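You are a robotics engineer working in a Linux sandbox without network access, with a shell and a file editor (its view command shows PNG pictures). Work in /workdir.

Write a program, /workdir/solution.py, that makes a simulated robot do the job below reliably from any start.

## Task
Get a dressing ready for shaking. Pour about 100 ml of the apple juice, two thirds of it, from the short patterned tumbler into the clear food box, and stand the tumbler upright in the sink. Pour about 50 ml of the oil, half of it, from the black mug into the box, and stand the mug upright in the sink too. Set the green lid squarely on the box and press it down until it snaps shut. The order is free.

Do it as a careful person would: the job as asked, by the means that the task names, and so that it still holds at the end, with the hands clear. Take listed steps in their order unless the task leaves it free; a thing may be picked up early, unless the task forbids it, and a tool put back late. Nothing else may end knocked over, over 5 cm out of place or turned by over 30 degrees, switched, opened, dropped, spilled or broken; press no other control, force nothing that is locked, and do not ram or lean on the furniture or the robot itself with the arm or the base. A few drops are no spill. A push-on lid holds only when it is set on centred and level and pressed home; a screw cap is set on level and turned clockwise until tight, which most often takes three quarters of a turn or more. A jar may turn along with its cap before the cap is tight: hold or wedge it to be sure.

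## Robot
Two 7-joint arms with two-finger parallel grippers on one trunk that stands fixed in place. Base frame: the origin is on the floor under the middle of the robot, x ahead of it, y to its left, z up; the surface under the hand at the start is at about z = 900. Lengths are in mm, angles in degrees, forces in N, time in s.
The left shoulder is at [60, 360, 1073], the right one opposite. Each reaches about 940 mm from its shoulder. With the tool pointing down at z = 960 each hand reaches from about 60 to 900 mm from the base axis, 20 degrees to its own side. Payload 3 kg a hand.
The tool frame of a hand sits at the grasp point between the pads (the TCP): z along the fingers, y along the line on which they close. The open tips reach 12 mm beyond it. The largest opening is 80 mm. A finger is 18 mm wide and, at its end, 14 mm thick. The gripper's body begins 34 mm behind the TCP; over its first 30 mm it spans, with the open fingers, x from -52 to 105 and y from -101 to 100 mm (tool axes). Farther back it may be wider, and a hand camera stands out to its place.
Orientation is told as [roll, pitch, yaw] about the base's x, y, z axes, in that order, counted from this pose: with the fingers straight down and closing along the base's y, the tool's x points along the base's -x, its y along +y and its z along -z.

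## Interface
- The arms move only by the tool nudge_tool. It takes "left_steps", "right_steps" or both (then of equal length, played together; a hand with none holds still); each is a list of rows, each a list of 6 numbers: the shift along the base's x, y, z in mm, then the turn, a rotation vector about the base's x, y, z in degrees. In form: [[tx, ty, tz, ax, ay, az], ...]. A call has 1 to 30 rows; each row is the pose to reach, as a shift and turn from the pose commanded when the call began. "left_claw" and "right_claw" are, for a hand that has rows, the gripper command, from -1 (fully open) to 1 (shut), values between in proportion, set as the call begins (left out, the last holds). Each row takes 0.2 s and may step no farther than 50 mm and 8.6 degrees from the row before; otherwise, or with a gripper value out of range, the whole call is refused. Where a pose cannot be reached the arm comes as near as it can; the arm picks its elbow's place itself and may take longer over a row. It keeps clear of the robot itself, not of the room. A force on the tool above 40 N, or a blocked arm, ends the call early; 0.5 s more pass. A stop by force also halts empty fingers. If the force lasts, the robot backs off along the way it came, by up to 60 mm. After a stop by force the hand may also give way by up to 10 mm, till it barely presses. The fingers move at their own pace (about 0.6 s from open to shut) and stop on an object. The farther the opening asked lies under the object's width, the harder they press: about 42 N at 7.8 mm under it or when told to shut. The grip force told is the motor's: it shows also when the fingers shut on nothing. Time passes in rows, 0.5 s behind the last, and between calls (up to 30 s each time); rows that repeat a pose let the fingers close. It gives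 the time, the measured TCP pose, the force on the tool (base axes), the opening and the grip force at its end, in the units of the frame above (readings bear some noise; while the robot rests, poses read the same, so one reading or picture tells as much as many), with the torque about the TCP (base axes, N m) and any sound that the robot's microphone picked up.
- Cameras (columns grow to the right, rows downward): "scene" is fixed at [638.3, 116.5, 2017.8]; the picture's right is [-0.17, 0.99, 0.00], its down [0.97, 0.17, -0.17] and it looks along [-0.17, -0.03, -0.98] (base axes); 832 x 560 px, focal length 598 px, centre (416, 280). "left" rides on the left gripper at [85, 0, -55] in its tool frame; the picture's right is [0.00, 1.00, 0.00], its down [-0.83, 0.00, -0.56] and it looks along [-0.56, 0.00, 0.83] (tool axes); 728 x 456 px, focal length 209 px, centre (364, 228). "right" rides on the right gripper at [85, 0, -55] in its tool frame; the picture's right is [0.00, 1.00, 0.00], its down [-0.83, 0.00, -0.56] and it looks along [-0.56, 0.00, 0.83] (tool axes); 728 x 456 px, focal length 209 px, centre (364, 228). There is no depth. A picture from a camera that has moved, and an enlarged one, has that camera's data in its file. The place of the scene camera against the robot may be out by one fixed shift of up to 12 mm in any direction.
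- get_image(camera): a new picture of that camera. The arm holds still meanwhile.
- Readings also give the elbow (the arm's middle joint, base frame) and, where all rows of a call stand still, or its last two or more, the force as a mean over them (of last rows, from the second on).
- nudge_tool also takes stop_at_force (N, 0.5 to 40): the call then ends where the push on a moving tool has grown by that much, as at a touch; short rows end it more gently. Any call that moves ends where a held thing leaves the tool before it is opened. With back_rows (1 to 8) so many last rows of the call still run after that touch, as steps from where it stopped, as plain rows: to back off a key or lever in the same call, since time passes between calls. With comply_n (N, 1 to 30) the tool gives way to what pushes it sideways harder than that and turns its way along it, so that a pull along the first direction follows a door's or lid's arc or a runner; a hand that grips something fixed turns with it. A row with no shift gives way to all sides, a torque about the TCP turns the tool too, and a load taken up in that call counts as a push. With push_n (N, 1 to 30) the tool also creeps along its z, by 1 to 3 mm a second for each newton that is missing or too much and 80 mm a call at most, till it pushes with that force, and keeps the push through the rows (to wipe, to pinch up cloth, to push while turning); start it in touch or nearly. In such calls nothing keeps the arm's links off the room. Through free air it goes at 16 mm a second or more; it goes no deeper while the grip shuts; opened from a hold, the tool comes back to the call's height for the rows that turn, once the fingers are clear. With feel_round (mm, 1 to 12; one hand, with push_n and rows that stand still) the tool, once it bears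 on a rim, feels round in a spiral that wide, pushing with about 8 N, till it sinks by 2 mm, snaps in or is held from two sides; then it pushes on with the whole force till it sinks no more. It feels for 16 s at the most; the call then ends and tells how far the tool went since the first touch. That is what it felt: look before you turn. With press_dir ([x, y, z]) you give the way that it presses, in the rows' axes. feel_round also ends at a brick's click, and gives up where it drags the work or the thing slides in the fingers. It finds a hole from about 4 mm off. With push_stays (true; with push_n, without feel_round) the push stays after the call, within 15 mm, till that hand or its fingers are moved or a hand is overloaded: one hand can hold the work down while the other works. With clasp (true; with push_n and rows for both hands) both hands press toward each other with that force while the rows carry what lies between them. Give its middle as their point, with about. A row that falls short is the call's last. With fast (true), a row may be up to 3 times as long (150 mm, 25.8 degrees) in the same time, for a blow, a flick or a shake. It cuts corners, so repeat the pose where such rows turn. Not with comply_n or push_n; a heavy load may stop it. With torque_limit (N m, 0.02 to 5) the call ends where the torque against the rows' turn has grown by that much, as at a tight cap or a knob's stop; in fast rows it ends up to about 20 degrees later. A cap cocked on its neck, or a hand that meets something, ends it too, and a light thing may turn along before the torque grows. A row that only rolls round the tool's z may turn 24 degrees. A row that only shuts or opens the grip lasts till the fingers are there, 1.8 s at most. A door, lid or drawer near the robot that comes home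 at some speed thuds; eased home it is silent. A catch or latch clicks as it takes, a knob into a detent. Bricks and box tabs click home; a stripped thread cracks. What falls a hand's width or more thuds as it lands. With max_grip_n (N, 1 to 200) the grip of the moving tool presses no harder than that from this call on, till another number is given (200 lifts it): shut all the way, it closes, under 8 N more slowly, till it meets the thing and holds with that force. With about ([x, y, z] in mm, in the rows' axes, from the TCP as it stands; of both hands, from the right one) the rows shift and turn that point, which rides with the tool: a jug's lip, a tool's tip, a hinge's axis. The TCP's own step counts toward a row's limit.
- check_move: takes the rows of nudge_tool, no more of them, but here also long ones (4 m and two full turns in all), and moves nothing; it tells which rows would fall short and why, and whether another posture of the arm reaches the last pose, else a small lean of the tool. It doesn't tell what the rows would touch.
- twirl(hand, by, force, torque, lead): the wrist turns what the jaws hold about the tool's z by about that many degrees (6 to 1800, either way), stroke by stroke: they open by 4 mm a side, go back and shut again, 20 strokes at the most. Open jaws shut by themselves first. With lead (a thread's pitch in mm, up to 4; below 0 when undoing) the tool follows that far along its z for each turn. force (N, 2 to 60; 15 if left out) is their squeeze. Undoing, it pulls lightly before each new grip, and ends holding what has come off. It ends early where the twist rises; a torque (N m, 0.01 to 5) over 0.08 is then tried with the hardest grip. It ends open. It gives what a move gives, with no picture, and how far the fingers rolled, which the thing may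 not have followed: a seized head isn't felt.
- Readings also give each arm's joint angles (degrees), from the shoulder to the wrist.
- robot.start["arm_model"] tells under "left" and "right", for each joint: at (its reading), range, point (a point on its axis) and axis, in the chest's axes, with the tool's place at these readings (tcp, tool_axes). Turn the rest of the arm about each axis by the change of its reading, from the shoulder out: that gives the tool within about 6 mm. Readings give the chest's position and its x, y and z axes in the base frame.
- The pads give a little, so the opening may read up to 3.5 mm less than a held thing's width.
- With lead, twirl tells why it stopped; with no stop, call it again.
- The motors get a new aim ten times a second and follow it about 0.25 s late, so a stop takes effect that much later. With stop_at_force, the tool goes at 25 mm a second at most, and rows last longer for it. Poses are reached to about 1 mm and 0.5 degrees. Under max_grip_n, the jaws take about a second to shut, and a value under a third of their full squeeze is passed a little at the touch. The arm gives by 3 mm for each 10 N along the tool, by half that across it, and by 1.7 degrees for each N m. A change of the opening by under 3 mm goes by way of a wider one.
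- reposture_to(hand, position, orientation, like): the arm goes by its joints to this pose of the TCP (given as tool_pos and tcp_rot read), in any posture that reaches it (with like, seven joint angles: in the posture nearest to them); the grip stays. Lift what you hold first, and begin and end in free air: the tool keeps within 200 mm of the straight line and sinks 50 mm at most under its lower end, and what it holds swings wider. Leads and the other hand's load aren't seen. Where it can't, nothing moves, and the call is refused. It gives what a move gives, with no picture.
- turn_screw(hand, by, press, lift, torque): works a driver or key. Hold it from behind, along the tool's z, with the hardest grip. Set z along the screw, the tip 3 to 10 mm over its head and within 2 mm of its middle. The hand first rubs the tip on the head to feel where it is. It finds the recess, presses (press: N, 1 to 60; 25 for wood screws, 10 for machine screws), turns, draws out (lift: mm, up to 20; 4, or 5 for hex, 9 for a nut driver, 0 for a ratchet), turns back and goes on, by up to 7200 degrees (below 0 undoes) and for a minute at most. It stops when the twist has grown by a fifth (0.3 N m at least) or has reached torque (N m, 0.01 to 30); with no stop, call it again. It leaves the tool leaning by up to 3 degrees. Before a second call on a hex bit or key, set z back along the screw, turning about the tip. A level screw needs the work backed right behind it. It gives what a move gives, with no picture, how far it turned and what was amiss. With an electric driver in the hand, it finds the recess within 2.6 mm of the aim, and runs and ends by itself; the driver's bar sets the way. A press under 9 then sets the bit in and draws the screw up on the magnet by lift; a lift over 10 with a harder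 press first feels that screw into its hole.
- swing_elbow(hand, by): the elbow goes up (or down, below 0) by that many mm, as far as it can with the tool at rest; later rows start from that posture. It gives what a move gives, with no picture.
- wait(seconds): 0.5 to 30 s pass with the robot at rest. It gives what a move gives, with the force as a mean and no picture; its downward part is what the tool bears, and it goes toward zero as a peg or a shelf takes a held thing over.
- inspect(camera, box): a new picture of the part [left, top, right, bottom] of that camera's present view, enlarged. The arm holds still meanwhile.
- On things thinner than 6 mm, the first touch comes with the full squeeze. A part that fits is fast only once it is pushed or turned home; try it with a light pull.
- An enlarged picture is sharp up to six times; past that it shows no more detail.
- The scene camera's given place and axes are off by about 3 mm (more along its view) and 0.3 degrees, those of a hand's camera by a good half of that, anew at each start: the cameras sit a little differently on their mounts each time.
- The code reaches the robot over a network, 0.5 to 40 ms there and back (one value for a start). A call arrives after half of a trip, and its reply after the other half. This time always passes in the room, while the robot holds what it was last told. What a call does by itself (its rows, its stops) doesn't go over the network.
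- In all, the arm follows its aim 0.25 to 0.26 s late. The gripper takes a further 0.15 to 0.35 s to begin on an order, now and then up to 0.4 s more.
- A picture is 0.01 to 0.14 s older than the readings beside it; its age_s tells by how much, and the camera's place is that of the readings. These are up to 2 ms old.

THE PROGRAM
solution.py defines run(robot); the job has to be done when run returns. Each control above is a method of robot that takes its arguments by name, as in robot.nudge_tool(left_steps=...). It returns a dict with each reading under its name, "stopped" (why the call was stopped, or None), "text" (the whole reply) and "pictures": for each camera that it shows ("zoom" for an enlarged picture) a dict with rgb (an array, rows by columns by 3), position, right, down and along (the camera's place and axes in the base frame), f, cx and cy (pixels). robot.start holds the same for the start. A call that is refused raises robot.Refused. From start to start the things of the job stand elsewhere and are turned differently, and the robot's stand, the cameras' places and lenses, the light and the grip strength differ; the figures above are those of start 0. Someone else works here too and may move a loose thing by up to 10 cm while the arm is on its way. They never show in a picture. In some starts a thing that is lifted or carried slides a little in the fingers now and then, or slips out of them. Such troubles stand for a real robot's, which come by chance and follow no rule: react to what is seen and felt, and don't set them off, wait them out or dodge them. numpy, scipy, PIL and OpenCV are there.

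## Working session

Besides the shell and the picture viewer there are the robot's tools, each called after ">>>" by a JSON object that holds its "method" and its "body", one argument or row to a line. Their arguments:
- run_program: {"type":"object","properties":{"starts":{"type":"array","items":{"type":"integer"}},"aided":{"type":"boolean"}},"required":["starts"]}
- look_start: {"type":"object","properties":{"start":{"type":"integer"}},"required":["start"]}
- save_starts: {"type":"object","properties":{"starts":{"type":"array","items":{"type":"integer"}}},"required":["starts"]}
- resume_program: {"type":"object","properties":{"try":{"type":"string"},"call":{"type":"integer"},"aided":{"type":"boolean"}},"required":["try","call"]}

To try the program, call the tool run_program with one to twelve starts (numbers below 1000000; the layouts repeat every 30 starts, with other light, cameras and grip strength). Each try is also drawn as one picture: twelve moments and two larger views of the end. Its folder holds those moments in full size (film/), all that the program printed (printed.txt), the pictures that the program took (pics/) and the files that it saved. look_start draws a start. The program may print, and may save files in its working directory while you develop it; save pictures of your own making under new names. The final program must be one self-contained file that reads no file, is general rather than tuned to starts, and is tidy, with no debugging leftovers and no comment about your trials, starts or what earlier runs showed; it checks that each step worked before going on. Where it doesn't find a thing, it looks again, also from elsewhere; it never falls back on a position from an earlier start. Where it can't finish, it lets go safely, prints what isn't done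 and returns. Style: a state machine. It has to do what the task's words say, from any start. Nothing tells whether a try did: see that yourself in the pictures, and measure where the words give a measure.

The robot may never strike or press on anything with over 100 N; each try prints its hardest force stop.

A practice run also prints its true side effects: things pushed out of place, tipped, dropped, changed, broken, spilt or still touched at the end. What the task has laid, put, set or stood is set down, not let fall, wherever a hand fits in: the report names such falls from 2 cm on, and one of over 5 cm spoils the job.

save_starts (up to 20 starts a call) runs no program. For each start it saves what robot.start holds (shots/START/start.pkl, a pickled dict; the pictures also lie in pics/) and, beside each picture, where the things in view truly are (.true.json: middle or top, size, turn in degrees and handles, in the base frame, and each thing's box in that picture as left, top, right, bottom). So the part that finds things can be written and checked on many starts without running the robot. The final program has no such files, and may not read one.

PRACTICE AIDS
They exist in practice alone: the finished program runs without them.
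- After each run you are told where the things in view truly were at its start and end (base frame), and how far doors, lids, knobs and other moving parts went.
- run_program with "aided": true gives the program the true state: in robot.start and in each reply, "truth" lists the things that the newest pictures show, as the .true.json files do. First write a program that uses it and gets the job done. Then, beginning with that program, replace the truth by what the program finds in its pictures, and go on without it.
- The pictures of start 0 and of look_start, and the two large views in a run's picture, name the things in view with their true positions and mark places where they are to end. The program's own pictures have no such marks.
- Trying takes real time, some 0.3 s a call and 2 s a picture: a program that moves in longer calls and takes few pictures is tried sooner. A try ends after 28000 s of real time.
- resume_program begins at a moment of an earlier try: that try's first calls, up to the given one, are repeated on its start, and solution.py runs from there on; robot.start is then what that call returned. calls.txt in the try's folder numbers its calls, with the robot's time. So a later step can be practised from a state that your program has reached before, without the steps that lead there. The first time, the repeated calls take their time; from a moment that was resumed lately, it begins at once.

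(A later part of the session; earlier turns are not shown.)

```bash
cd /workdir; cat src/d_job.py
```

```text
# ----------------------------------------------------------------------------------- the job

# Hand, pose, and the middle of the stretch of counter that its camera shows from there.
LOOKOUTS = [("right", (440, -280, 1240, 0, 0, 15), (480, -220)),
            ("left", (440, 400, 1240, 0, 0, 15), (550, 400)),
            ("left", (570, 90, 1240, 0, 0, 0), (720, -20))]
PARKED = {"left": (450, 430, 1220, 0, 0, 0), "right": (330, -640, 1280, 0, 0, 0)}
CAMERA_HEIGHT = {"tumbler": 1270, "mug": 1215, "box": 1215, "lid": 1170}
ROUND_ABOUT = np.array([(0, 0), (-90, 0), (0, 130), (0, -130), (90, 0)])
LID_SEATED = BOX_TOP + 22.0  # fingertips press the middle of a seated lid with the TCP under this height
TRIES = 4


class Job:
    """The state machine: each state is a method that returns the next state."""

    def __init__(self, robot):
        self.robot = robot
        self.arms = {name: Arm(robot, name) for name in PARKED}
        self.left, self.right = self.arms["left"], self.arms["right"]
        self.room = Room()
        self.leads = {}  # for each thing, the spots where it may be
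        self.waiting = [TUMBLER, MUG]
        self.cup = self.tipping = None
        self.hold = self.lid_pinch = None  # how the left hand holds a cup, and the right one the lid
        self.turnover = None  # set while an upside-down lid is being righted
        self.taken_from = None  # the pose at which the held thing was gripped
        self.corners = []  # of the lid on the box, yet to be nudged
        self.full = {}  # grams borne before any pouring
        self.poured = {TUMBLER: 0.0, MUG: 0.0}
        self.failures = 0
        self.failed_pours = []
        self.to_do = ["pour the juice", "stand the tumbler in the sink", "pour the oil",
                      "stand the mug in the sink", "snap the lid on"]

    def run(self):
        state = self.survey
        state = first_state(self)  # DEV
        while state:
            stage(self, state)  # DEV
            try:
                state = state()
            except (Trouble, self.robot.Refused) as trouble:
                print(f"{state.__name__}: {trouble}")
                state = self.after_trouble(state)
        print("Not done: " + ", ".join(self.to_do) if self.to_do else "All done.")

    def tick_off(self, step):
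        if step in self.to_do:
            self.to_do.remove(step)

    def park(self, arm):
        arm.travel(self.room, np.array(PARKED[arm.name], float))

    # Looking

    def looks(self, name):
        return tumbler_looks(self.poured[TUMBLER]) if name == "tumbler" else LOOKS[name]

    def spot(self, view, name, centre, reach=125):
        """Where the picture shows the thing, on the counter or (a cup) in the sink; else None."""
        looks, room = self.looks(name), self.room
        for foot in (COUNTER, SINK_FLOOR) if name in ("tumbler", "mug") else (COUNTER,):
            for place, score in locate([view], looks, centre, reach, foot, count=2):
                seen(self, name, place, score, foot)  # DEV
                unmoved = name == "box" and distance(place.xy, room.places[name].xy) < 10
                possible = room.on_open_counter(place) if foot == COUNTER else room.foot(place) == foot
                if possible and score >= looks.sure * (0.75 if unmoved else 1):
                    return place
        return None

    def stands(self, view, name, within):
        """Whether the picture shows the thing where the room has it."""
        looks, place = self.looks(name), self.room.places[name]
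        found, score = locate([view], looks, place.xy, 2 * within, self.room.foot(place))[0]
        seen(self, name, found, score, "stands")  # DEV
        return score >= 0.6 * looks.sure and distance(found.xy, place.xy) < within

    def find(self, arm, name):
        """Looks down on each lead, then round about. Returns a close picture of the thing."""
        for centre in [lead + shift for shift in ROUND_ABOUT for lead in self.leads[name]]:
            for _ in range(3):
                if not arm.reach(self.room, arm.camera_over(np.r_[centre, CAMERA_HEIGHT[name]]), opening=80):
                    break
                view = arm.picture(zoomed=True)
                place = self.spot(view, name, centre)
                if place is None:
                    break
                self.room.places[name], self.leads[name] = place, [place.xy]
                if distance(place.xy, centre) < 40:
                    return view
                centre = place.xy
        raise Trouble(f"the {name} is nowhere to be seen")

    def survey(self):
        """Finds the fixtures, and leads for the loose things; a second time from other spots."""
        shift = np.array([(0, 0, 0), (-70, 50, 30), (50, -50, 30), (-40, -60, 60)][self.failures % 4])
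        views = []
        for hand, pose, field in LOOKOUTS:
            arm = self.arms[hand]
            arm.move([shifted(np.array(pose, float), shift)], opening=80)
            views.append((arm.picture(), field + shift[:2]))
            if arm is self.right:
                self.park(arm)
        self.room = Room()
        for name in ("sink", "drainer", "box", "lid", "mug", "tumbler"):
            found = [(score, place) for view, field in views
                     for place, score in locate([view], self.looks(name), field, 280, count=3)
                     if score > 0.75 * LOOKS[name].sure and self.room.on_open_counter(place)]
            if not found:
                raise Trouble(f"the {name} is nowhere to be seen")
            found.sort(key=lambda pair: -pair[0])
            self.room.places[name] = found[0][1]
            self.leads[name] = [place.xy for _, place in found[:4]]
            seen(self, name, found[0][1], found[0][0], COUNTER)  # DEV
        return self.next_thing

    def note_neighbours(self, view, centre):
        """Adds the bottles and glasses round the centre to the room, and corrects the drainer."""
        places = self.room.places
        for kind in ("bottle", "glass"):
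            for place, score in reversed(locate([view], LOOKS[kind], centre, 190, count=3)):
                seen(self, kind, place, score, COUNTER)  # DEV
                if score >= LOOKS[kind].sure and distance(place.xy, centre) > 60:
                    known = [name for name in places
                             if name.startswith(kind) and distance(places[name].xy, place.xy) < 58]
                    places[known[0] if known else f"{kind} {len(places)}"] = place
        place, score = locate([view], LOOKS["drainer"], places["drainer"].xy, 70)[0]
        seen(self, "drainer", place, score, COUNTER)  # DEV
        if score >= LOOKS["drainer"].sure:
            places["drainer"] = place

    def find_handle(self, view):
        mug, arm = self.room.places["mug"], self.left
        evidence = handle_evidence(view, mug.xy)
        for shift in ROUND_ABOUT[1:] * 0.4:
            angles = 1.5 * np.arange(len(evidence))
            mug.yaw = angles[np.argmax(evidence)]
            log("handle", mug.yaw, evidence.max() / evidence[np.abs(wrap(angles - mug.yaw)) > 30].max())  # DEV
            if evidence.max() > 1.5 * evidence[np.abs(wrap(angles - mug.yaw)) > 30].max():
                return
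            if arm.reach(self.room, arm.camera_over(np.r_[mug.xy + shift, CAMERA_HEIGHT["mug"]])):
                evidence = evidence + handle_evidence(arm.picture(zoomed=True), mug.xy)
        raise Trouble("the mug's handle is not to be made out")

    def next_thing(self):
        self.failures, self.failed_pours = 0, []
        self.cup = self.waiting.pop(0) if self.waiting else None
        if self.cup:
            return self.take_cup
        self.park(self.left)
        if any(step.startswith("pour") for step in self.to_do):
            return self.finish
        return self.take_lid

    # The cups

    def take_cup(self):
        arm, room, cup = self.left, self.room, self.cup
        view = self.find(arm, cup.name)
        place = room.places[cup.name]
        if room.foot(place) == SINK_FLOOR and f"pour the {cup.liquid}" not in self.to_do:
            self.tick_off(f"stand the {cup.name} in the sink")
            return self.next_thing
        if cup is MUG:
            self.find_handle(view)
        else:
            self.note_neighbours(arm.picture(), place.xy)
        hold = plan_pinch(arm, room, cup)
        grip = hold.standing(arm, place.xy, room.foot(place))
        for way in ([at_height(arm.pose, 1150), at_height(grip, 1150)], [shifted(grip, 50 * UP)]):
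            arm.move(way, opening=24)
            if not self.stands(arm.picture(), cup.name, 12):
                raise Trouble(f"the {cup.name} is no longer where it was")
        if arm.feel(grip, 6):
            raise Trouble(f"the fingers met something on their way to the {cup.name}")
        arm.grip(0)
        self.hold, self.taken_from = hold, arm.pose
        if not self.holds_cup():
            raise Trouble(f"the fingers missed the {cup.name}'s wall")
        del room.places[cup.name]
        arm.move([shifted(arm.pose, 25 * UP)], speed=80)
        return self.aim if f"pour the {cup.liquid}" in self.to_do else self.stand_in_sink

    def aim(self):
        """Looks at the box afresh and brings the cup over it, ready to pour."""
        arm, room, hold = self.left, self.room, self.hold
        _, route = plan_pour(arm, room, hold, self.failed_pours)
        for shift, z in [(0, 1068)] + [(0.7 * shift, 1125) for shift in ROUND_ABOUT]:
            xy = room.places["box"].xy + shift
            views = [hold.viewing(arm, xy, z, spin) for spin in range(0, 360, 30)]
            if arm.reach(room, views, hold.spheres(), then=route[-1], speed=150, spin=35):
                found = self.spot(arm.picture(), "box", xy)
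                if found:
                    room.places["box"] = found
                    self.tipping, route = plan_pour(arm, room, hold, self.failed_pours)
                    arm.move(route, speed=150, spin=30)
                    return self.pour
        raise Trouble("the box is nowhere to be seen")

    def weigh_cup(self):
        grams = self.left.weigh(self.cup.weighing)
        if not self.holds_cup():
            raise Trouble(f"the {self.cup.name} has left the fingers")
        return grams

    def pour(self):
        """Tips the cup farther each time, and weighs it in between."""
        arm, cup = self.left, self.cup
        if cup in self.full:
            self.poured[cup] = (self.full[cup] - self.weigh_cup()) / cup.density
        else:
            self.full[cup] = (self.weigh_cup() + self.weigh_cup()) / 2
        tilt = cup.tilt - 9
        while self.poured[cup] < 0.93 * cup.dose:
            if tilt > 100:
                raise Trouble(f"no more {cup.liquid} comes out")
            tipping = np.r_[np.arange(30, tilt - 14, 6), np.linspace(tilt - 14, tilt, 5), np.full(20, tilt)]
            for tilts in (tipping, np.linspace(tilt, Pour.READY, 12)[1:]):
                stopped = arm.play(self.tipping.poses(arm, tilts))
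                if stopped:
                    self.failed_pours.append(self.tipping)
                    raise Trouble(f"the pour was cut short: {stopped}")
            self.poured[cup] = (self.full[cup] - self.weigh_cup()) / cup.density
            log("POURED", cup.name, tilt, self.poured[cup], "full", self.full[cup])  # DEV
            tilt += np.clip(0.92 * (cup.dose - self.poured[cup]) / cup.ml_per_degree, 1, 10)
        print(f"Poured {self.poured[cup]:.0f} ml of {cup.liquid}.")
        self.tick_off(f"pour the {cup.liquid}")
        return self.stand_in_sink

    def stand_in_sink(self):
        arm, room, cup = self.left, self.room, self.cup
        place, route = plan_set_down(arm, room, self.hold)
        arm.move([*route[:-1], shifted(route[-1], 30 * UP)], speed=150, spin=35)
        if not arm.feel(shifted(route[-1], -20 * UP), 3, speed=15):
            raise Trouble(f"the {cup.name} did not meet the sink's floor")
        log("floor", arm.pose[2] - route[-1][2])  # DEV
        self.let_go(arm)
        room.places[cup.name], self.leads[cup.name] = place, [place.xy]
        arm.rise(COUNTER + 110)
        if not self.stands(arm.picture(), cup.name, 25):
            return self.take_cup
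        self.tick_off(f"stand the {cup.name} in the sink")
        return self.next_thing

    def let_go(self, arm):
        arm.grip(24)
        self.hold = self.lid_pinch = None
        arm.rise(arm.pose[2] + 45)

    # The lid

    def lid_on_counter(self, view, place):
        """The frame of the lid that lies there. It rests on its tab, which raises that end."""
        fitted, share = fit_lid(view, place.frame(LID_ON_COUNTER), np.array([0.05, 0.05, 0.5, 2, 0.05, 0.05]))
        seen(self, "lid", fitted.place, share, np.degrees(fitted.axes[2, 0]))  # DEV
        if share < 0.4:
            raise Trouble("the lid's outline is not to be made out")
        place = Place(fitted.place.xy, fitted.place.yaw + (180 if fitted.axes[2, 0] < 0 else 0))
        return place.frame(LID_ON_COUNTER) @ Frame(np.zeros(3), turn([0, -2.7, 0]))

    def take_lid(self):
        arm, room = self.right, self.room
        lid = self.lid_on_counter(self.find(arm, "lid"), room.places["lid"])
        pinch, _ = plan_lid(arm, room, [LidPinch(side, sense) for side in (1, -1) for sense in (1, -1)], lid)
        touch = pinch.taking(arm, lid)
        arm.travel(room, shifted(touch, 60 * UP), ignore=["lid"], opening=30)
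        if not self.stands(arm.picture(), "lid", 8):
            raise Trouble("the lid is no longer where it was")
        arm.move([shifted(touch, 15 * UP)], speed=100)
        if not arm.feel(shifted(touch, -17 * UP), 2, speed=10) or arm.pose[2] > touch[2] + 2.5:
            raise Trouble("the fingers did not meet the lid where they should")
        log("lid touch", arm.pose[2] - touch[2])  # DEV
        upside_down = arm.pose[2] < touch[2] - 7
        arm.move([shifted(arm.pose, (1.0 if upside_down else -2.5) * UP)])
        arm.grip(0)
        log("lid width", arm.width, pinch)  # DEV
        self.taken_from = arm.pose
        if upside_down:
            self.turnover = Turnover(-pinch.side * pinch.sense)
        else:
            self.lid_pinch = pinch
            if not self.holds_lid():
                raise Trouble("the fingers missed the lid's border")
        del room.places["lid"]
        arm.move([shifted(arm.pose, 30 * UP)], speed=80)
        return self.pass_lid if upside_down else self.lay_lid

    def pass_lid(self):
        """Passes the lid, which is upside down, from the right hand to the left one."""
        left, right, turnover = self.left, self.right, self.turnover
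        right.travel(self.room, turnover.offering(right), turnover.spheres(), speed=130)
        right.picture()  # DEV
        if not left.reach(self.room, turnover.nearing(left), opening=60):
            raise Trouble("no clear way for the left hand")
        left.picture()  # DEV
        if left.feel(np.r_[turnover.MEETING, left.pose[3:]], 3):
            raise Trouble("the left fingers met something on their way to the lid")
        left.picture()  # DEV
        left.grip(0)
        left.picture(); log("corner width", left.width, left.read("wrist_force"))  # DEV
        if not self.holds_corner():
            raise Trouble("the left fingers missed the lid")
        turnover.roll = int(np.sign(left.pose[4]))
        self.let_go(right)
        self.park(right)
        return self.right_lid

    def right_lid(self):
        """Rolls the lid over and lets it down on the counter, near where it lay."""
        arm, turnover = self.left, self.turnover
        arm.picture()  # DEV
        load = lid_spheres(turnover.in_left_hand(self.right))
        goals = turnover.laying(arm, self.leads["lid"][0])
        if not arm.reach(self.room, goals, load, ["counter"], short=30, speed=130):
            raise Trouble("no room to lay the lid down")
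        arm.picture()  # DEV
        arm.feel(shifted(arm.pose, -45 * UP), 1.5, speed=15)
        arm.picture(); log("laid", arm.pose)  # DEV
        arm.grip(80)
        arm.picture()  # DEV
        self.turnover = None
        toward = heading(bearing(axes_of(arm.pose)[:, 2]))
        self.leads["lid"] = [(arm.pose[:3] + 55 * toward)[:2]]
        arm.move([shifted(arm.pose, -40 * toward)], speed=40)
        arm.picture()  # DEV
        self.park(arm)
        return self.take_lid

    def lay_lid(self):
        """Measures box and lid in one picture, and lays the lid on the rim."""
        arm, room, pinch = self.right, self.room, self.lid_pinch
        _, box = plan_lid(arm, room, [pinch])
        arm.travel(room, pinch.viewing(arm, box), pinch.spheres(), speed=130)
        view = arm.picture()
        found = self.spot(view, "box", box.xy)
        if found is None:
            return self.search_box
        room.places["box"] = found = Place(found.xy, box.yaw + wrap(found.yaw - box.yaw, 180))
        if distance(found.xy, box.xy) > 20 or abs(found.yaw - box.yaw) > 15:
            raise Trouble("the box is no longer where it was")
        tool = Frame.of(arm.measured())
        lid, share = fit_lid(view, tool @ pinch.held)
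        seen(self, "lid", lid.place, share, lid.tilt)  # DEV
        if share < 0.3:
            raise Trouble("the lid's outline is not to be made out")
        goal = pinch.laying(arm, found, tool.inverse() @ lid)
        goal[3] = arm.pose[3] + wrap(goal[3] - arm.pose[3])
        arm.move([at_height(goal, arm.pose[2]), shifted(goal, 15 * UP)], speed=100)
        if not arm.feel(shifted(goal, -16 * UP), 1.5, speed=10):
            raise Trouble("the lid did not meet the box")
        log("lid set", arm.pose[2] - goal[2])  # DEV
        self.corners = [(1, pinch.side), (-1, -pinch.side), (1, -pinch.side), (-1, pinch.side)]
        self.let_go(arm)
        arm.picture()  # DEV
        return self.seat_lid

    def search_box(self):
        """Looks for the box from higher up and from several sides, with the lid in the hand."""
        arm, box, pinch = self.right, self.room.places["box"], self.lid_pinch
        for shift in 0.7 * ROUND_ABOUT:
            goal = shifted(pinch.viewing(arm, box), np.r_[shift, 110])
            if arm.reach(self.room, [goal], pinch.spheres(), speed=130):
                self.room.places["box"] = self.spot(arm.picture(), "box", box.xy) or box
                if self.room.places["box"] is not box:
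                    raise Trouble("the box was hidden")
        raise Trouble("the box is nowhere to be seen")

    def seat_lid(self):
        """Nudges the overhanging corner inward, so that the far skirt drops over the rim."""
        arm, box = self.right, self.room.places["box"]
        outside, inside = nudge_poses(arm, box, *self.corners.pop(0), arm.pose[3])
        arm.move([shifted(outside, 45 * UP)], opening=0)
        if arm.feel(outside, 3):
            raise Trouble("the fingers met something beside the lid")
        arm.feel(inside, 5, speed=10)
        log("pushed", distance(arm.pose, inside), arm.heard_snap)  # DEV
        arm.move([outside, shifted(outside, 45 * UP)], speed=80)
        arm.picture()  # DEV
        return self.press_lid

    def press_lid(self):
        """Presses the middle of the lid till it snaps, harder if it lies seated but does not."""
        arm, box = self.right, self.room.places["box"]
        over = np.r_[box.xy, BOX_TOP + 38, arm.pose[3], 0, 0]
        arm.move([at_height(over, arm.pose[2]), over], speed=100, opening=0)
        for force in (14, 21, 28):
            if not arm.feel(at_height(over, BOX_TOP + 2), force, speed=7.5):
                self.corners = []
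                raise Trouble("there is no lid on the box")
            log("pressed", force, arm.pose[2], arm.heard_snap)  # DEV
            if arm.pose[2] > LID_SEATED:
                raise Trouble("the lid still rides on the rim")
            if arm.heard_snap:
                self.tick_off("snap the lid on")
                arm.rise(BOX_TOP + 60)
                arm.picture()  # DEV
                return self.finish
        raise Trouble("the lid does not snap")

    # Recovering and ending

    def holds_cup(self):
        return self.hold is not None and 2 < self.left.width < 10

    def holds_lid(self):
        return self.lid_pinch is not None and 7 < self.right.width < 16

    def holds_corner(self):
        return 8 < self.left.width < 28

    def after_trouble(self, state):
        self.left.picture(); self.right.picture()  # DEV
        self.failures += 1
        if state == self.finish:
            return None
        if state == self.survey:
            return self.survey if self.failures < TRIES else self.finish
        if self.failures > TRIES + 4:
            return self.finish
        if self.cup:
            return self.recover_cup
        return self.recover_turnover if self.turnover else self.recover_lid

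    def back_off(self, arm, name, was_held):
        """Opens the empty hand and raises it. What it has lost is sought under it first."""
        if was_held:
            self.leads[name] = [arm.pose[:2], *self.leads[name][:1]]
        self.let_go(arm)
        arm.rise(COUNTER + 200)

    def recover_cup(self):
        arm, cup = self.left, self.cup
        if not self.holds_cup():
            self.back_off(arm, cup.name, self.hold is not None)
            return self.take_cup if self.failures <= TRIES else self.next_thing
        upright = self.hold.righted(arm.pose)
        if np.abs(upright - arm.pose).max() > 10:
            arm.move([shifted(upright, 40 * UP)], speed=80, spin=25)
        if self.failures <= TRIES and f"pour the {cup.liquid}" in self.to_do:
            return self.aim
        if self.failures <= TRIES + 2:
            return self.stand_in_sink
        self.put_back(arm, self.hold)
        self.room.places[cup.name] = Place(arm.pose[:2])
        return self.next_thing

    def recover_lid(self):
        arm = self.right
        if self.holds_lid():
            arm.rise(BOX_TOP + 85)
            if self.failures <= TRIES:
                return self.lay_lid
            self.put_back(arm, self.lid_pinch)
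        if self.corners:
            arm.rise(BOX_TOP + 55)
            return self.seat_lid
        self.back_off(arm, "lid", self.lid_pinch is not None)
        return self.take_lid if self.failures <= TRIES else self.finish

    def recover_turnover(self):
        left, turnover = self.left, self.turnover
        if turnover.roll and self.holds_corner():
            if self.failures <= TRIES:
                left.rise(COUNTER + 200)
                return self.right_lid
            left.feel(at_height(left.pose, COUNTER), 2)
        self.leads["lid"].append(turnover.MEETING[:2])
        left.grip(80)
        left.move([shifted(left.pose, -70 * axes_of(left.pose)[:, 2])], speed=80)
        self.park(left)
        if not turnover.roll:
            self.put_back(self.right, turnover)
        self.turnover = None
        return self.recover_lid

    def put_back(self, arm, hold):
        """Sets the held thing down where it was taken from; straight below if there is no way there."""
        arm.reach(self.room, [shifted(self.taken_from, 35 * UP)], hold.spheres(), speed=130)
        arm.feel(at_height(arm.pose, self.taken_from[2] - 15), 3, speed=15)
        self.let_go(arm)

    def finish(self):
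        for arm in self.arms.values():
            self.park(arm)
        return None


def run(robot):
    prepare(robot)  # DEV
    Job(robot).run()
```

```bash
cd /workdir; cat src/b_vision.py; cat dev/s.sh
```

```text
# ------------------------------------------------------------------------------------ vision

class View:
    """A picture split into layers of lightness and tint that hardly depend on the exposure."""

    def __init__(self, picture):
        self.position = np.array(picture["position"], float)
        self.basis = np.array([picture["right"], picture["down"], picture["along"]], float)
        self.focal, self.centre = picture["f"], np.array([picture["cx"], picture["cy"]]) - 0.5
        logs = np.log(picture["rgb"].astype(np.float32) + 10)
        cast = np.median(logs - logs[..., 1:2], (0, 1))
        red, green, blue = (logs - np.clip(cast, -0.12, 0.12)).transpose(2, 0, 1)
        light = (red + green + blue) / 3
        self.layers = {"light": light - np.median(light), "green": green - np.maximum(red, blue),
                       "yellow": np.minimum(red, green) - blue, "red": red - green}

    def project(self, points):
        seen = (points - self.position) @ self.basis.T
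        return self.centre + self.focal * seen[..., :2] / np.maximum(seen[..., 2:], 1.0)

    def pixel_size(self, point):
        return max((point - self.position) @ self.basis[2], 30.0) / self.focal

    def sample(self, layer, pixels, blur):
        """The layer at the pixels (rows by columns by 2); NaN outside the picture."""
        soft = cv2.GaussianBlur(self.layers[layer], (0, 0), max(blur, 0.6))
        pixels = np.clip(pixels, -9, 9000).astype(np.float32)
        return cv2.remap(soft, pixels[..., 0], pixels[..., 1], cv2.INTER_LINEAR, borderValue=np.nan)

    def plan(self, layer, centre, line, blur):
        """The layer as seen from straight above, on a level square grid about the centre."""
        grid = centre + np.stack(np.broadcast_arrays(line[:, None], line, 0.0), -1)
        return self.sample(layer, self.project(grid), blur / self.pixel_size(centre))


@dataclass
class Mark:
    """A level curve on a thing, along which a layer is high, steps down outward, or has a ridge."""
    kind: str
    layer: str
    height: float
    curve: list
    contrast: float  # typical; below 0 for the opposite
    weight: float = 1.0
    width: float = 1.0


@dataclass
class Looks:
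    marks: list
    sure: float  # the score from which on it is believed
    yaws: tuple = (0.0,)


def tumbler_looks(poured):
    level = 55 - poured / 3.5
    return Looks([Mark("high", "yellow", level, circle(28, 12), 0.15, 0.5),
                  Mark("high", "yellow", level, circle(12, 6), 0.15, 0.5),
                  Mark("step", "yellow", level, circle(35 - poured / 40), 0.08, width=2),
                  Mark("ridge", "light", 93, circle(40, 48), 0.04, width=2)], 0.40)


LOOKS = {
    "sink": Looks([Mark("step", "light", 2, outline(200, 240, 75, 72), 0.4, width=2),
                   Mark("step", "yellow", 2, outline(200, 240, 75, 72), 0.07, 0.5, 2)], 0.26, (-4, 0, 4)),
    "drainer": Looks([Mark("step", "light", 76, outline(170, 145, 20, 64), 0.4, width=2),
                      Mark("high", "light", 76, outline(165, 140, 16), 0.7, 0.5),
                      Mark("high", "light", 76, outline(185, 160, 30), -0.7, 0.5)], 0.2, (86, 90, 94)),
    "box": Looks([Mark("step", "light", 60, outline(81, 45, 26), 0.2),
                  Mark("ridge", "light", 61, outline(78.5, 42.5, 23.5), 0.1, width=4),
                  Mark("high", "light", 61, outline(72, 36, 20, 24), 0.4, 0.4),
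                  Mark("high", "light", 61, outline(98, 62, 40, 24), -0.6, 0.4)], 0.36, range(0, 180, 6)),
    "lid": Looks([Mark("step", "green", 13, outline(87, 50, 31), 0.15, width=2),
                  Mark("high", "green", 20, outline(70, 33, 20, 24), 0.25)], 0.46, range(0, 180, 10)),
    "mug": Looks([Mark("ridge", "light", 82, circle(38.5), 0.25, width=3),
                  Mark("step", "light", 81, circle(36.5), -0.4),
                  Mark("high", "light", 82, circle(31, 16), -0.5, 0.7)], 0.40),
    "tumbler": tumbler_looks(0.0),
    "glass": Looks([Mark("ridge", "green", 129, circle(41.5, 48), 0.02, width=3),
                    Mark("ridge", "light", 129, circle(41.5, 48), 0.1, 0.5, 3)], 0.21),
    "bottle": Looks([Mark("high", "red", 204, circle(8, 8), 0.3),
                     Mark("step", "red", 203, circle(13, 16), 0.2),
                     Mark("step", "red", 182, circle(14, 16), 0.2),
                     Mark("step", "red", 147, circle(17.5, 16), -0.2),
                     Mark("step", "light", 105, circle(29, 24), -0.3)], 0.235),
}


def strength(value):
    return np.nan_to_num(value / (1 + np.abs(value)))


def score_map(view, marks, foot, centre, cells, step, yaws):
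    """How well the marks fit at each turn and each spot of a square grid about the centre."""
    scores = np.zeros((len(yaws), 2 * cells + 1, 2 * cells + 1), np.float32)
    for mark in marks:
        points, normals = mark.curve
        middle = np.r_[centre, foot + mark.height]
        span = max(mark.width, 1.3 * step, min(1.2 * view.pixel_size(middle), 3.0))
        margin = int((np.linalg.norm(points, axis=1).max() + span) / step) + 2
        line = np.arange(-cells - margin, cells + margin + 1) * step
        plan = view.plan(mark.layer, middle, line, 0.4 * span) / mark.contrast

        def at(offset):
            row, column = margin + np.rint(offset / step).astype(int)
            return plan[row:row + 2 * cells + 1, column:column + 2 * cells + 1]

        for score, yaw in zip(scores, yaws):
            rotation = turn(yaw * UP)[:2, :2].T
            for point, out in zip(points @ rotation, span * normals @ rotation):
                if mark.kind == "high":
                    value = at(point)
                elif mark.kind == "step":
                    value = at(point - out) - at(point + out)
                else:
                    value = np.maximum(at(point) - np.maximum(at(point - out), at(point + out)), 0)
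                score += strength(value) * (mark.weight / len(points))
    return scores / sum(mark.weight for mark in marks)


def locate(views, looks, centre, reach, foot=COUNTER, count=1):
    """The best places of a thing within reach of the centre, each with its score."""

    def best(centre, reach, step, yaws, count=1):
        cells = int(np.ceil(reach / step))
        scores = np.mean([score_map(view, looks.marks, foot, centre, cells, step, yaws) for view in views], 0)
        line = np.arange(-cells, cells + 1) * step
        for _ in range(count):
            k, i, j = np.unravel_index(np.argmax(scores), scores.shape)
            yield Place(centre + np.array([line[i], line[j]]), yaws[k]), float(scores[k, i, j])
            scores[:, np.hypot(line[:, None] - line[i], line - line[j]) < 45] = -1

    coarse = float(np.clip(reach / 60, 2.0, 4.0))
    spread = np.linspace(-1, 1, 5) * np.diff(looks.yaws)[0] if len(looks.yaws) > 1 else np.zeros(1)
    found = [next(best(place.xy, 2 * coarse, 1.5, place.yaw + 0.7 * spread))
             for place, score in best(centre, reach, coarse, looks.yaws, count + 5) if score > -1]
    found.sort(key=lambda pair: -pair[1])
    return [next(best(place.xy, 2.5, 0.6, place.yaw + 0.2 * spread)) for place, _ in found[:count]]


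def handle_evidence(view, xy):
    """For every 1.5 degrees round the mug, how strongly a bar points away from it."""
    line = np.arange(-125, 125, 0.7)
    plan = view.plan("light", np.r_[xy, COUNTER + 68], line, 0.7)
    beside = np.nan_to_num(plan[:, np.abs(line) > 45])
    plan = np.nan_to_num(plan - np.median(beside, 1, keepdims=True))  # without the edges of sink and counter
    radii, angles = np.arange(45, 66, 1.4), np.radians(np.arange(0, 360, 1.5))[:, None]
    columns, rows = ((np.float32(radii * wave(angles)) + 125) / 0.7 for wave in (np.sin, np.cos))
    polar = cv2.remap(plan, columns, rows, cv2.INTER_LINEAR)
    across = np.abs(np.roll(polar, 1, 0) - np.roll(polar, -1, 0))
    along = 2 * np.abs(np.gradient(polar, axis=1))
    return gaussian_filter1d(strength((across - 2 * along) / 0.4).clip(0).mean(1), 3, mode="wrap")


def fit_lid(view, guess, trust=0.05):
    """Fits the lid to its green outline. Returns its frame and the share of the outline that fits.

    trust weighs the guess: its shifts along the lid's axes, then its turns about them.
    """
    points, normals = outline(86.6, 49.8, 31, 140)
    off_tab = np.abs(points[:, 1]) > 21
    points, normals = points[off_tab], normals[off_tab]
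    body = np.array([np.c_[points - inset * normals, np.full(len(points), z)]
                     for inset, z in ((0.0, -8.5), (0.2, 2.8), (4.4, 7.0))])
    index, size = np.arange(len(points)), view.pixel_size(guess.origin)

    def lid(change):
        return guess @ Frame(change[:3], turn(change[3:]))

    def misses(change):
        return np.sum((view.project(lid(change).points(body[level, index])) - edges) * out, 1)[clear] * size

    change = np.zeros(6)
    for search in (12.0, 8.0, 5.0, 3.0, 2.0):
        pixels = view.project(lid(change).points(body))
        tangent = view.project(lid(change).points(body[1] + np.cross(UP, np.c_[normals, 0 * index]))) - pixels[1]
        out = tangent[:, ::-1] * [-1, 1] / np.maximum(np.linalg.norm(tangent, axis=1), 1e-6)[:, None]
        level = np.sum(pixels * out, -1).argmax(0)
        offsets = np.linspace(-1, 1, 49) * max(search / size, 3.0)
        lines = pixels[level, index][:, None] + offsets[:, None] * out[:, None]
        green = view.sample("green", lines, 1.0)
        edges = lines[index, np.nan_to_num(green[:, :-6] - green[:, 6:]).argmax(1) + 3]
        clear = (green[:, 0] - green[:, -1] > 0.1) & (green[:, -1] < 0.13)
        if clear.sum() < 30:
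            return guess, 0.0
        scale = search / 3
        change = least_squares(lambda change: np.r_[scale * np.arctan(misses(change) / scale), trust * change], change).x
    return lid(change), np.sum(np.abs(misses(change)) < 1.0) / len(points)

#!/bin/bash
# short report of runs
for d in /workdir/runs/$1_start*; do echo "### $(basename $d)"; grep -E "${2:-POURED|LID-BOX|pressed|NOTE|moved|recover|floor}" $d/log.txt | grep -v "dish brush" | sed 's/stopped in row .. (right hand): the force on the tool changed by as much as was asked; the//' | cut -c1-${3:-170}; done
```

```bash
cd /workdir; ls runs/030_start14 runs/031_start14; cat runs/030_start14/printed.txt; cat runs/031_start14/printed.txt; grep -v "seen" runs/030_start14/log.txt | tail -50 | cut -c1-220; cat /tmp/ft.py
```

```text
runs/030_start14:
01_survey.pkl
02_survey.pkl
03_survey.pkl
04_take_cup.pkl
05_take_cup.pkl
06_take_cup.pkl
07_take_cup.pkl
08_aim.pkl
09_stand_in_sink.pkl
10_take_cup.pkl
11_take_cup.pkl
12_take_cup.pkl
13_aim.pkl
14_stand_in_sink.pkl
15_take_lid.pkl
16_take_lid.pkl
17_lay_lid.pkl
18_lay_lid.pkl
19_take_lid.pkl
20_take_lid.pkl
21_take_lid.pkl
22_take_lid.pkl
23_take_lid.pkl
24_take_lid.pkl
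25_take_lid.pkl
26_take_lid.pkl
27_take_lid.pkl
28_take_lid.pkl
29_take_lid.pkl
30_take_lid.pkl
31_take_lid.pkl
32_take_lid.pkl
33_take_lid.pkl
34_take_lid.pkl
calls.txt
film
film.png
log.txt
pics
printed.txt
solution.py

runs/031_start14:
01_take_lid.pkl
02_take_lid.pkl
03_pass_lid.pkl
04_pass_lid.pkl
05_take_lid.pkl
06_take_lid.pkl
07_take_lid.pkl
08_take_lid.pkl
09_take_lid.pkl
10_take_lid.pkl
11_take_lid.pkl
12_take_lid.pkl
13_take_lid.pkl
14_take_lid.pkl
15_take_lid.pkl
16_take_lid.pkl
17_take_lid.pkl
18_take_lid.pkl
19_take_lid.pkl
calls.txt
film
film.png
log.txt
pics
printed.txt
solution.py
Poured 102 ml of juice.
Poured 55 ml of oil.
lay_lid: the right hand stopped on its way: stopped in row 9 (right hand): the held thing left the tool; the commanded pose is now the measured one
take_lid: the fingers did not meet the lid where they should
take_lid: the fingers did not meet the lid where they should
take_lid: the fingers did not meet the lid where they should
take_lid: the fingers did not meet the lid where they should
Not done: snap the lid on
pass_lid: the right hand stopped on its way: stopped in row 14 (right hand): the held thing left the tool; the commanded pose is now the measured one
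take_lid: the lid's outline is not to be made out
take_lid: the lid's outline is not to be made out
take_lid: the lid's outline is not to be made out
take_lid: the lid's outline is not to be made out
Not done: snap the lid on
handle 1.5 3.14
pinch mug -68.5 [322.6 289.5 959.   21.5  -0.   17. ] -2.19 -2.19 -3.28
== aim 156.0
pour -0.6 45 -0.98 [48.1 93.4 79.2 43.2 41.7 42.3] [13.3 41.5 36.4 38.5 45.8 35.9] [ 305.6   72.1 1215.   -58.4   -8.7    7.9]
travel [ 298.5 -272.8 1068.  -128.5   -0.    17. ] [47.  76.4 73.5 60.8] [13.2 33.9 20.1 22.4]
   INHAND mug [-19.5  29.4  12.2] tilt 1
pour -0.9 45 -0.1 [61.5 78.9 69.5 43.2 41.7 42.3] [28.7 30.1 34.7 35.  38.8 34.5] [ 293.9 -209.4 1110.  -133.5   -8.7    7.9]
== pour 168.3
POURED mug 62.0 5.54 full 380.22
POURED mug 72.0 45.43 full 380.22
POURED mug 73.08 55.4 full 380.22
== stand_in_sink 348.3
set Place(xy=array([543.9, 472.4]), yaw=np.float64(21.5)) -1.74 [46.4 87.9 43.  35.2 35.2] [27.1  8.4 22.5 23.4 36.3] [ 429.2  148.9 1215.   -48.5   -8.7    7.9] [569.1 443.9 809.   41.5  -0.   17. ]
floor -0.15
== next_thing 369.8
travel [ 450.  430. 1220.    0.    0.    0.] [ 36.8  45.5 129.2 129.2] [48.2 46.8 48.7 48.8]
== take_lid 372.4
travel [ 449.1 -321.6 1089.2    0.     0.    20. ] [296.1 249.7 139.8 139.8] [58.2 43.3 41.5 43.8]
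lidplan [-4.1 -5.2 -4.2 -5.7 -2.  -2.5 -1.9 -2.3] (LidPinch(side=-1, sense=-1), Place(xy=array([ 331.2, -173.6]), yaw=np.float64(-0.8999999999999995))) [100.5  29.8  32.5 113.1 133.   74.2  81.6  55. ] [24.9 16.7 17.4 17
travel [ 430.7 -322.7  989.7  -89.4   -4.     2.7] [139.8 113.8  80.6  48.7] [43.8 31.1 22.9 20.1]
lid touch -0.18
lid width 11.3 LidPinch(side=-1, sense=-1)
== lay_lid 388.2
lidplan [-1.7 -2.2] (LidPinch(side=-1, sense=-1), Place(xy=array([ 331.2, -173.6]), yaw=np.float64(-0.8999999999999995))) [ 32.2  39.8  47.2 113.6 133.   74.2  81.6  55. ] [18.5 17.8 18.5 17.1 14.   8.4 10.3 18.6]
travel [ 307.2 -105.2 1046.   179.1    0.     0. ] [ 13.8 118.2 118.1  60.3] [19.  25.4 24.6 19.9]
  NOTE t 390.6 ['heard: thud'] stopped in row 9 (right hand): the held thing left the tool; the commanded pose is now the [ 429.  -321.2 1109.2]
== recover_lid 390.6
== take_lid 395.4
travel [ 429.  -382.3 1089.2  -90.     0.    20. ] [190.4 165.6 148.4 148.4] [30.8 31.6 27.6 27.6]
lidplan [-2.4 -5.1 -2.5 -5.6 -3.2 -3.7 -3.  -3.4] (LidPinch(side=1, sense=1), Place(xy=array([ 331.2, -173.6]), yaw=np.float64(-0.8999999999999995))) [131.6  30.3  44.8 131.8 125.5  74.2  81.6  55. ] [13.6  4.8  5.5 13.1
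travel [ 392.2 -334.9  989.7   81.9   -4.    -2.7] [159.6 250.5 252.2  75.3] [29.4 35.2 35.4  9.6]
== recover_lid 410.8
== take_lid 416.6
travel [ 434.4 -275.3 1089.2   90.     0.    20. ] [166.5 202.9 194.1 129.5] [21.8 29.7 35.9 33.2]
lidplan [-3.3 -6.5 -3.4 -7.4 -2.3 -2.4 -1.8 -2.3] (LidPinch(side=-1, sense=-1), Place(xy=array([ 331.2, -173.6]), yaw=np.float64(-0.8999999999999995))) [129.8  30.3  44.8 131.8 133.   74.2  81.6  55. ] [16.2  7.7  8.4 14
travel [ 395.4 -327.3  989.7   79.8   -4.     2.7] [129.5 128.  128.7  75.3] [33.2 25.7 18.2 11.2]
== recover_lid 426.4
== take_lid 431.8
travel [ 435.8 -278.  1089.2   90.     0.    20. ] [159.  143.7 130.8 130.8] [22.4 23.1 28.5 33.3]
lidplan [-3.4 -6.6 -3.4 -7.4 -2.3 -2.4 -1.8 -2.3] (LidPinch(side=-1, sense=-1), Place(xy=array([ 331.2, -173.6]), yaw=np.float64(-0.8999999999999995))) [129.9  30.3  44.8 131.8 133.   74.2  81.6  55. ] [16.2  7.8  8.4 14
travel [ 395.1 -327.6  989.7   80.    -4.     2.7] [130.8 129.  129.6  75.3] [33.3 25.7 18.2 11.2]
== recover_lid 440.9
== take_lid 446.8
travel [ 435.8 -277.1 1089.2   90.     0.    20. ] [159.  143.5 130.4 130.4] [22.4 23.  28.4 33.4]
lidplan [-3.4 -6.5 -3.4 -7.4 -2.3 -2.3 -1.8 -2.3] (LidPinch(side=-1, sense=-1), Place(xy=array([ 331.2, -173.6]), yaw=np.float64(-0.8999999999999995))) [129.8  30.3  44.8 131.8 133.   74.2  81.6  55. ] [16.2  7.8  8.4 14
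travel [ 395.4 -327.2  989.7   79.8   -4.     2.7] [130.4 128.6 129.2  75.3] [33.3 25.8 18.3 11.2]
== recover_lid 455.9
== finish 461.8
travel [ 450.  430. 1220.    0.    0.    0.] [128.9 128.9 128.9 128.9] [48.8 48.8 48.8 48.8]
travel [ 330. -640. 1280.    0.    0.    0.] [171.8 269.1 321.  352. ] [24.2 39.1 46.3 56.6]
import os; os.environ['SHOW']='travel'
exec(open('/workdir/dev/plan_test.py').read().split("if __name__")[0])
for s,lidxy in ((14,(435,-336)),(6,(490,-420)),(4,(360,-250)),(26,(400,-330)),(28,(560,-300))):
  P=places(s); P['tumbler']=Place(P['sink'].xy+(-60,-100)); P['mug']=Place(P['sink'].xy+(-60,80)); del P['lid']
  rob=types.SimpleNamespace(start=pickle.load(open(f'/workdir/shots/{s}/start.pkl','rb')))
  for side in(1,-1):
    print('==',s,side)
    L,R=Fake(rob,'left'),Fake(rob,'right'); room=Room(); room.places=P
    L.move([np.array((450,430,1220,0,0,0.))]); R.move([np.r_[lidxy[0]+45,lidxy[1],950,90,0,0]])
    T=Turnover(side)
    R.travel(room,T.offering(R),T.spheres())
    print(L.reach(room,T.nearing(L))); L.move([np.r_[T.MEETING,L.pose[3:]]]); T.roll=int(np.sign(L.pose[4])); print('   q',np.degrees(L.joints),np.degrees(R.joints),T.in_left_hand(R).origin)
    print(L.reach(room,T.laying(L,np.array(lidxy,float)),lid_spheres(T.in_left_hand(R)),['counter'])); print('   q',np.degrees(L.joints))
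    print(L.reach(room,[np.array((450,430,1220,0,0,0.))]))
```

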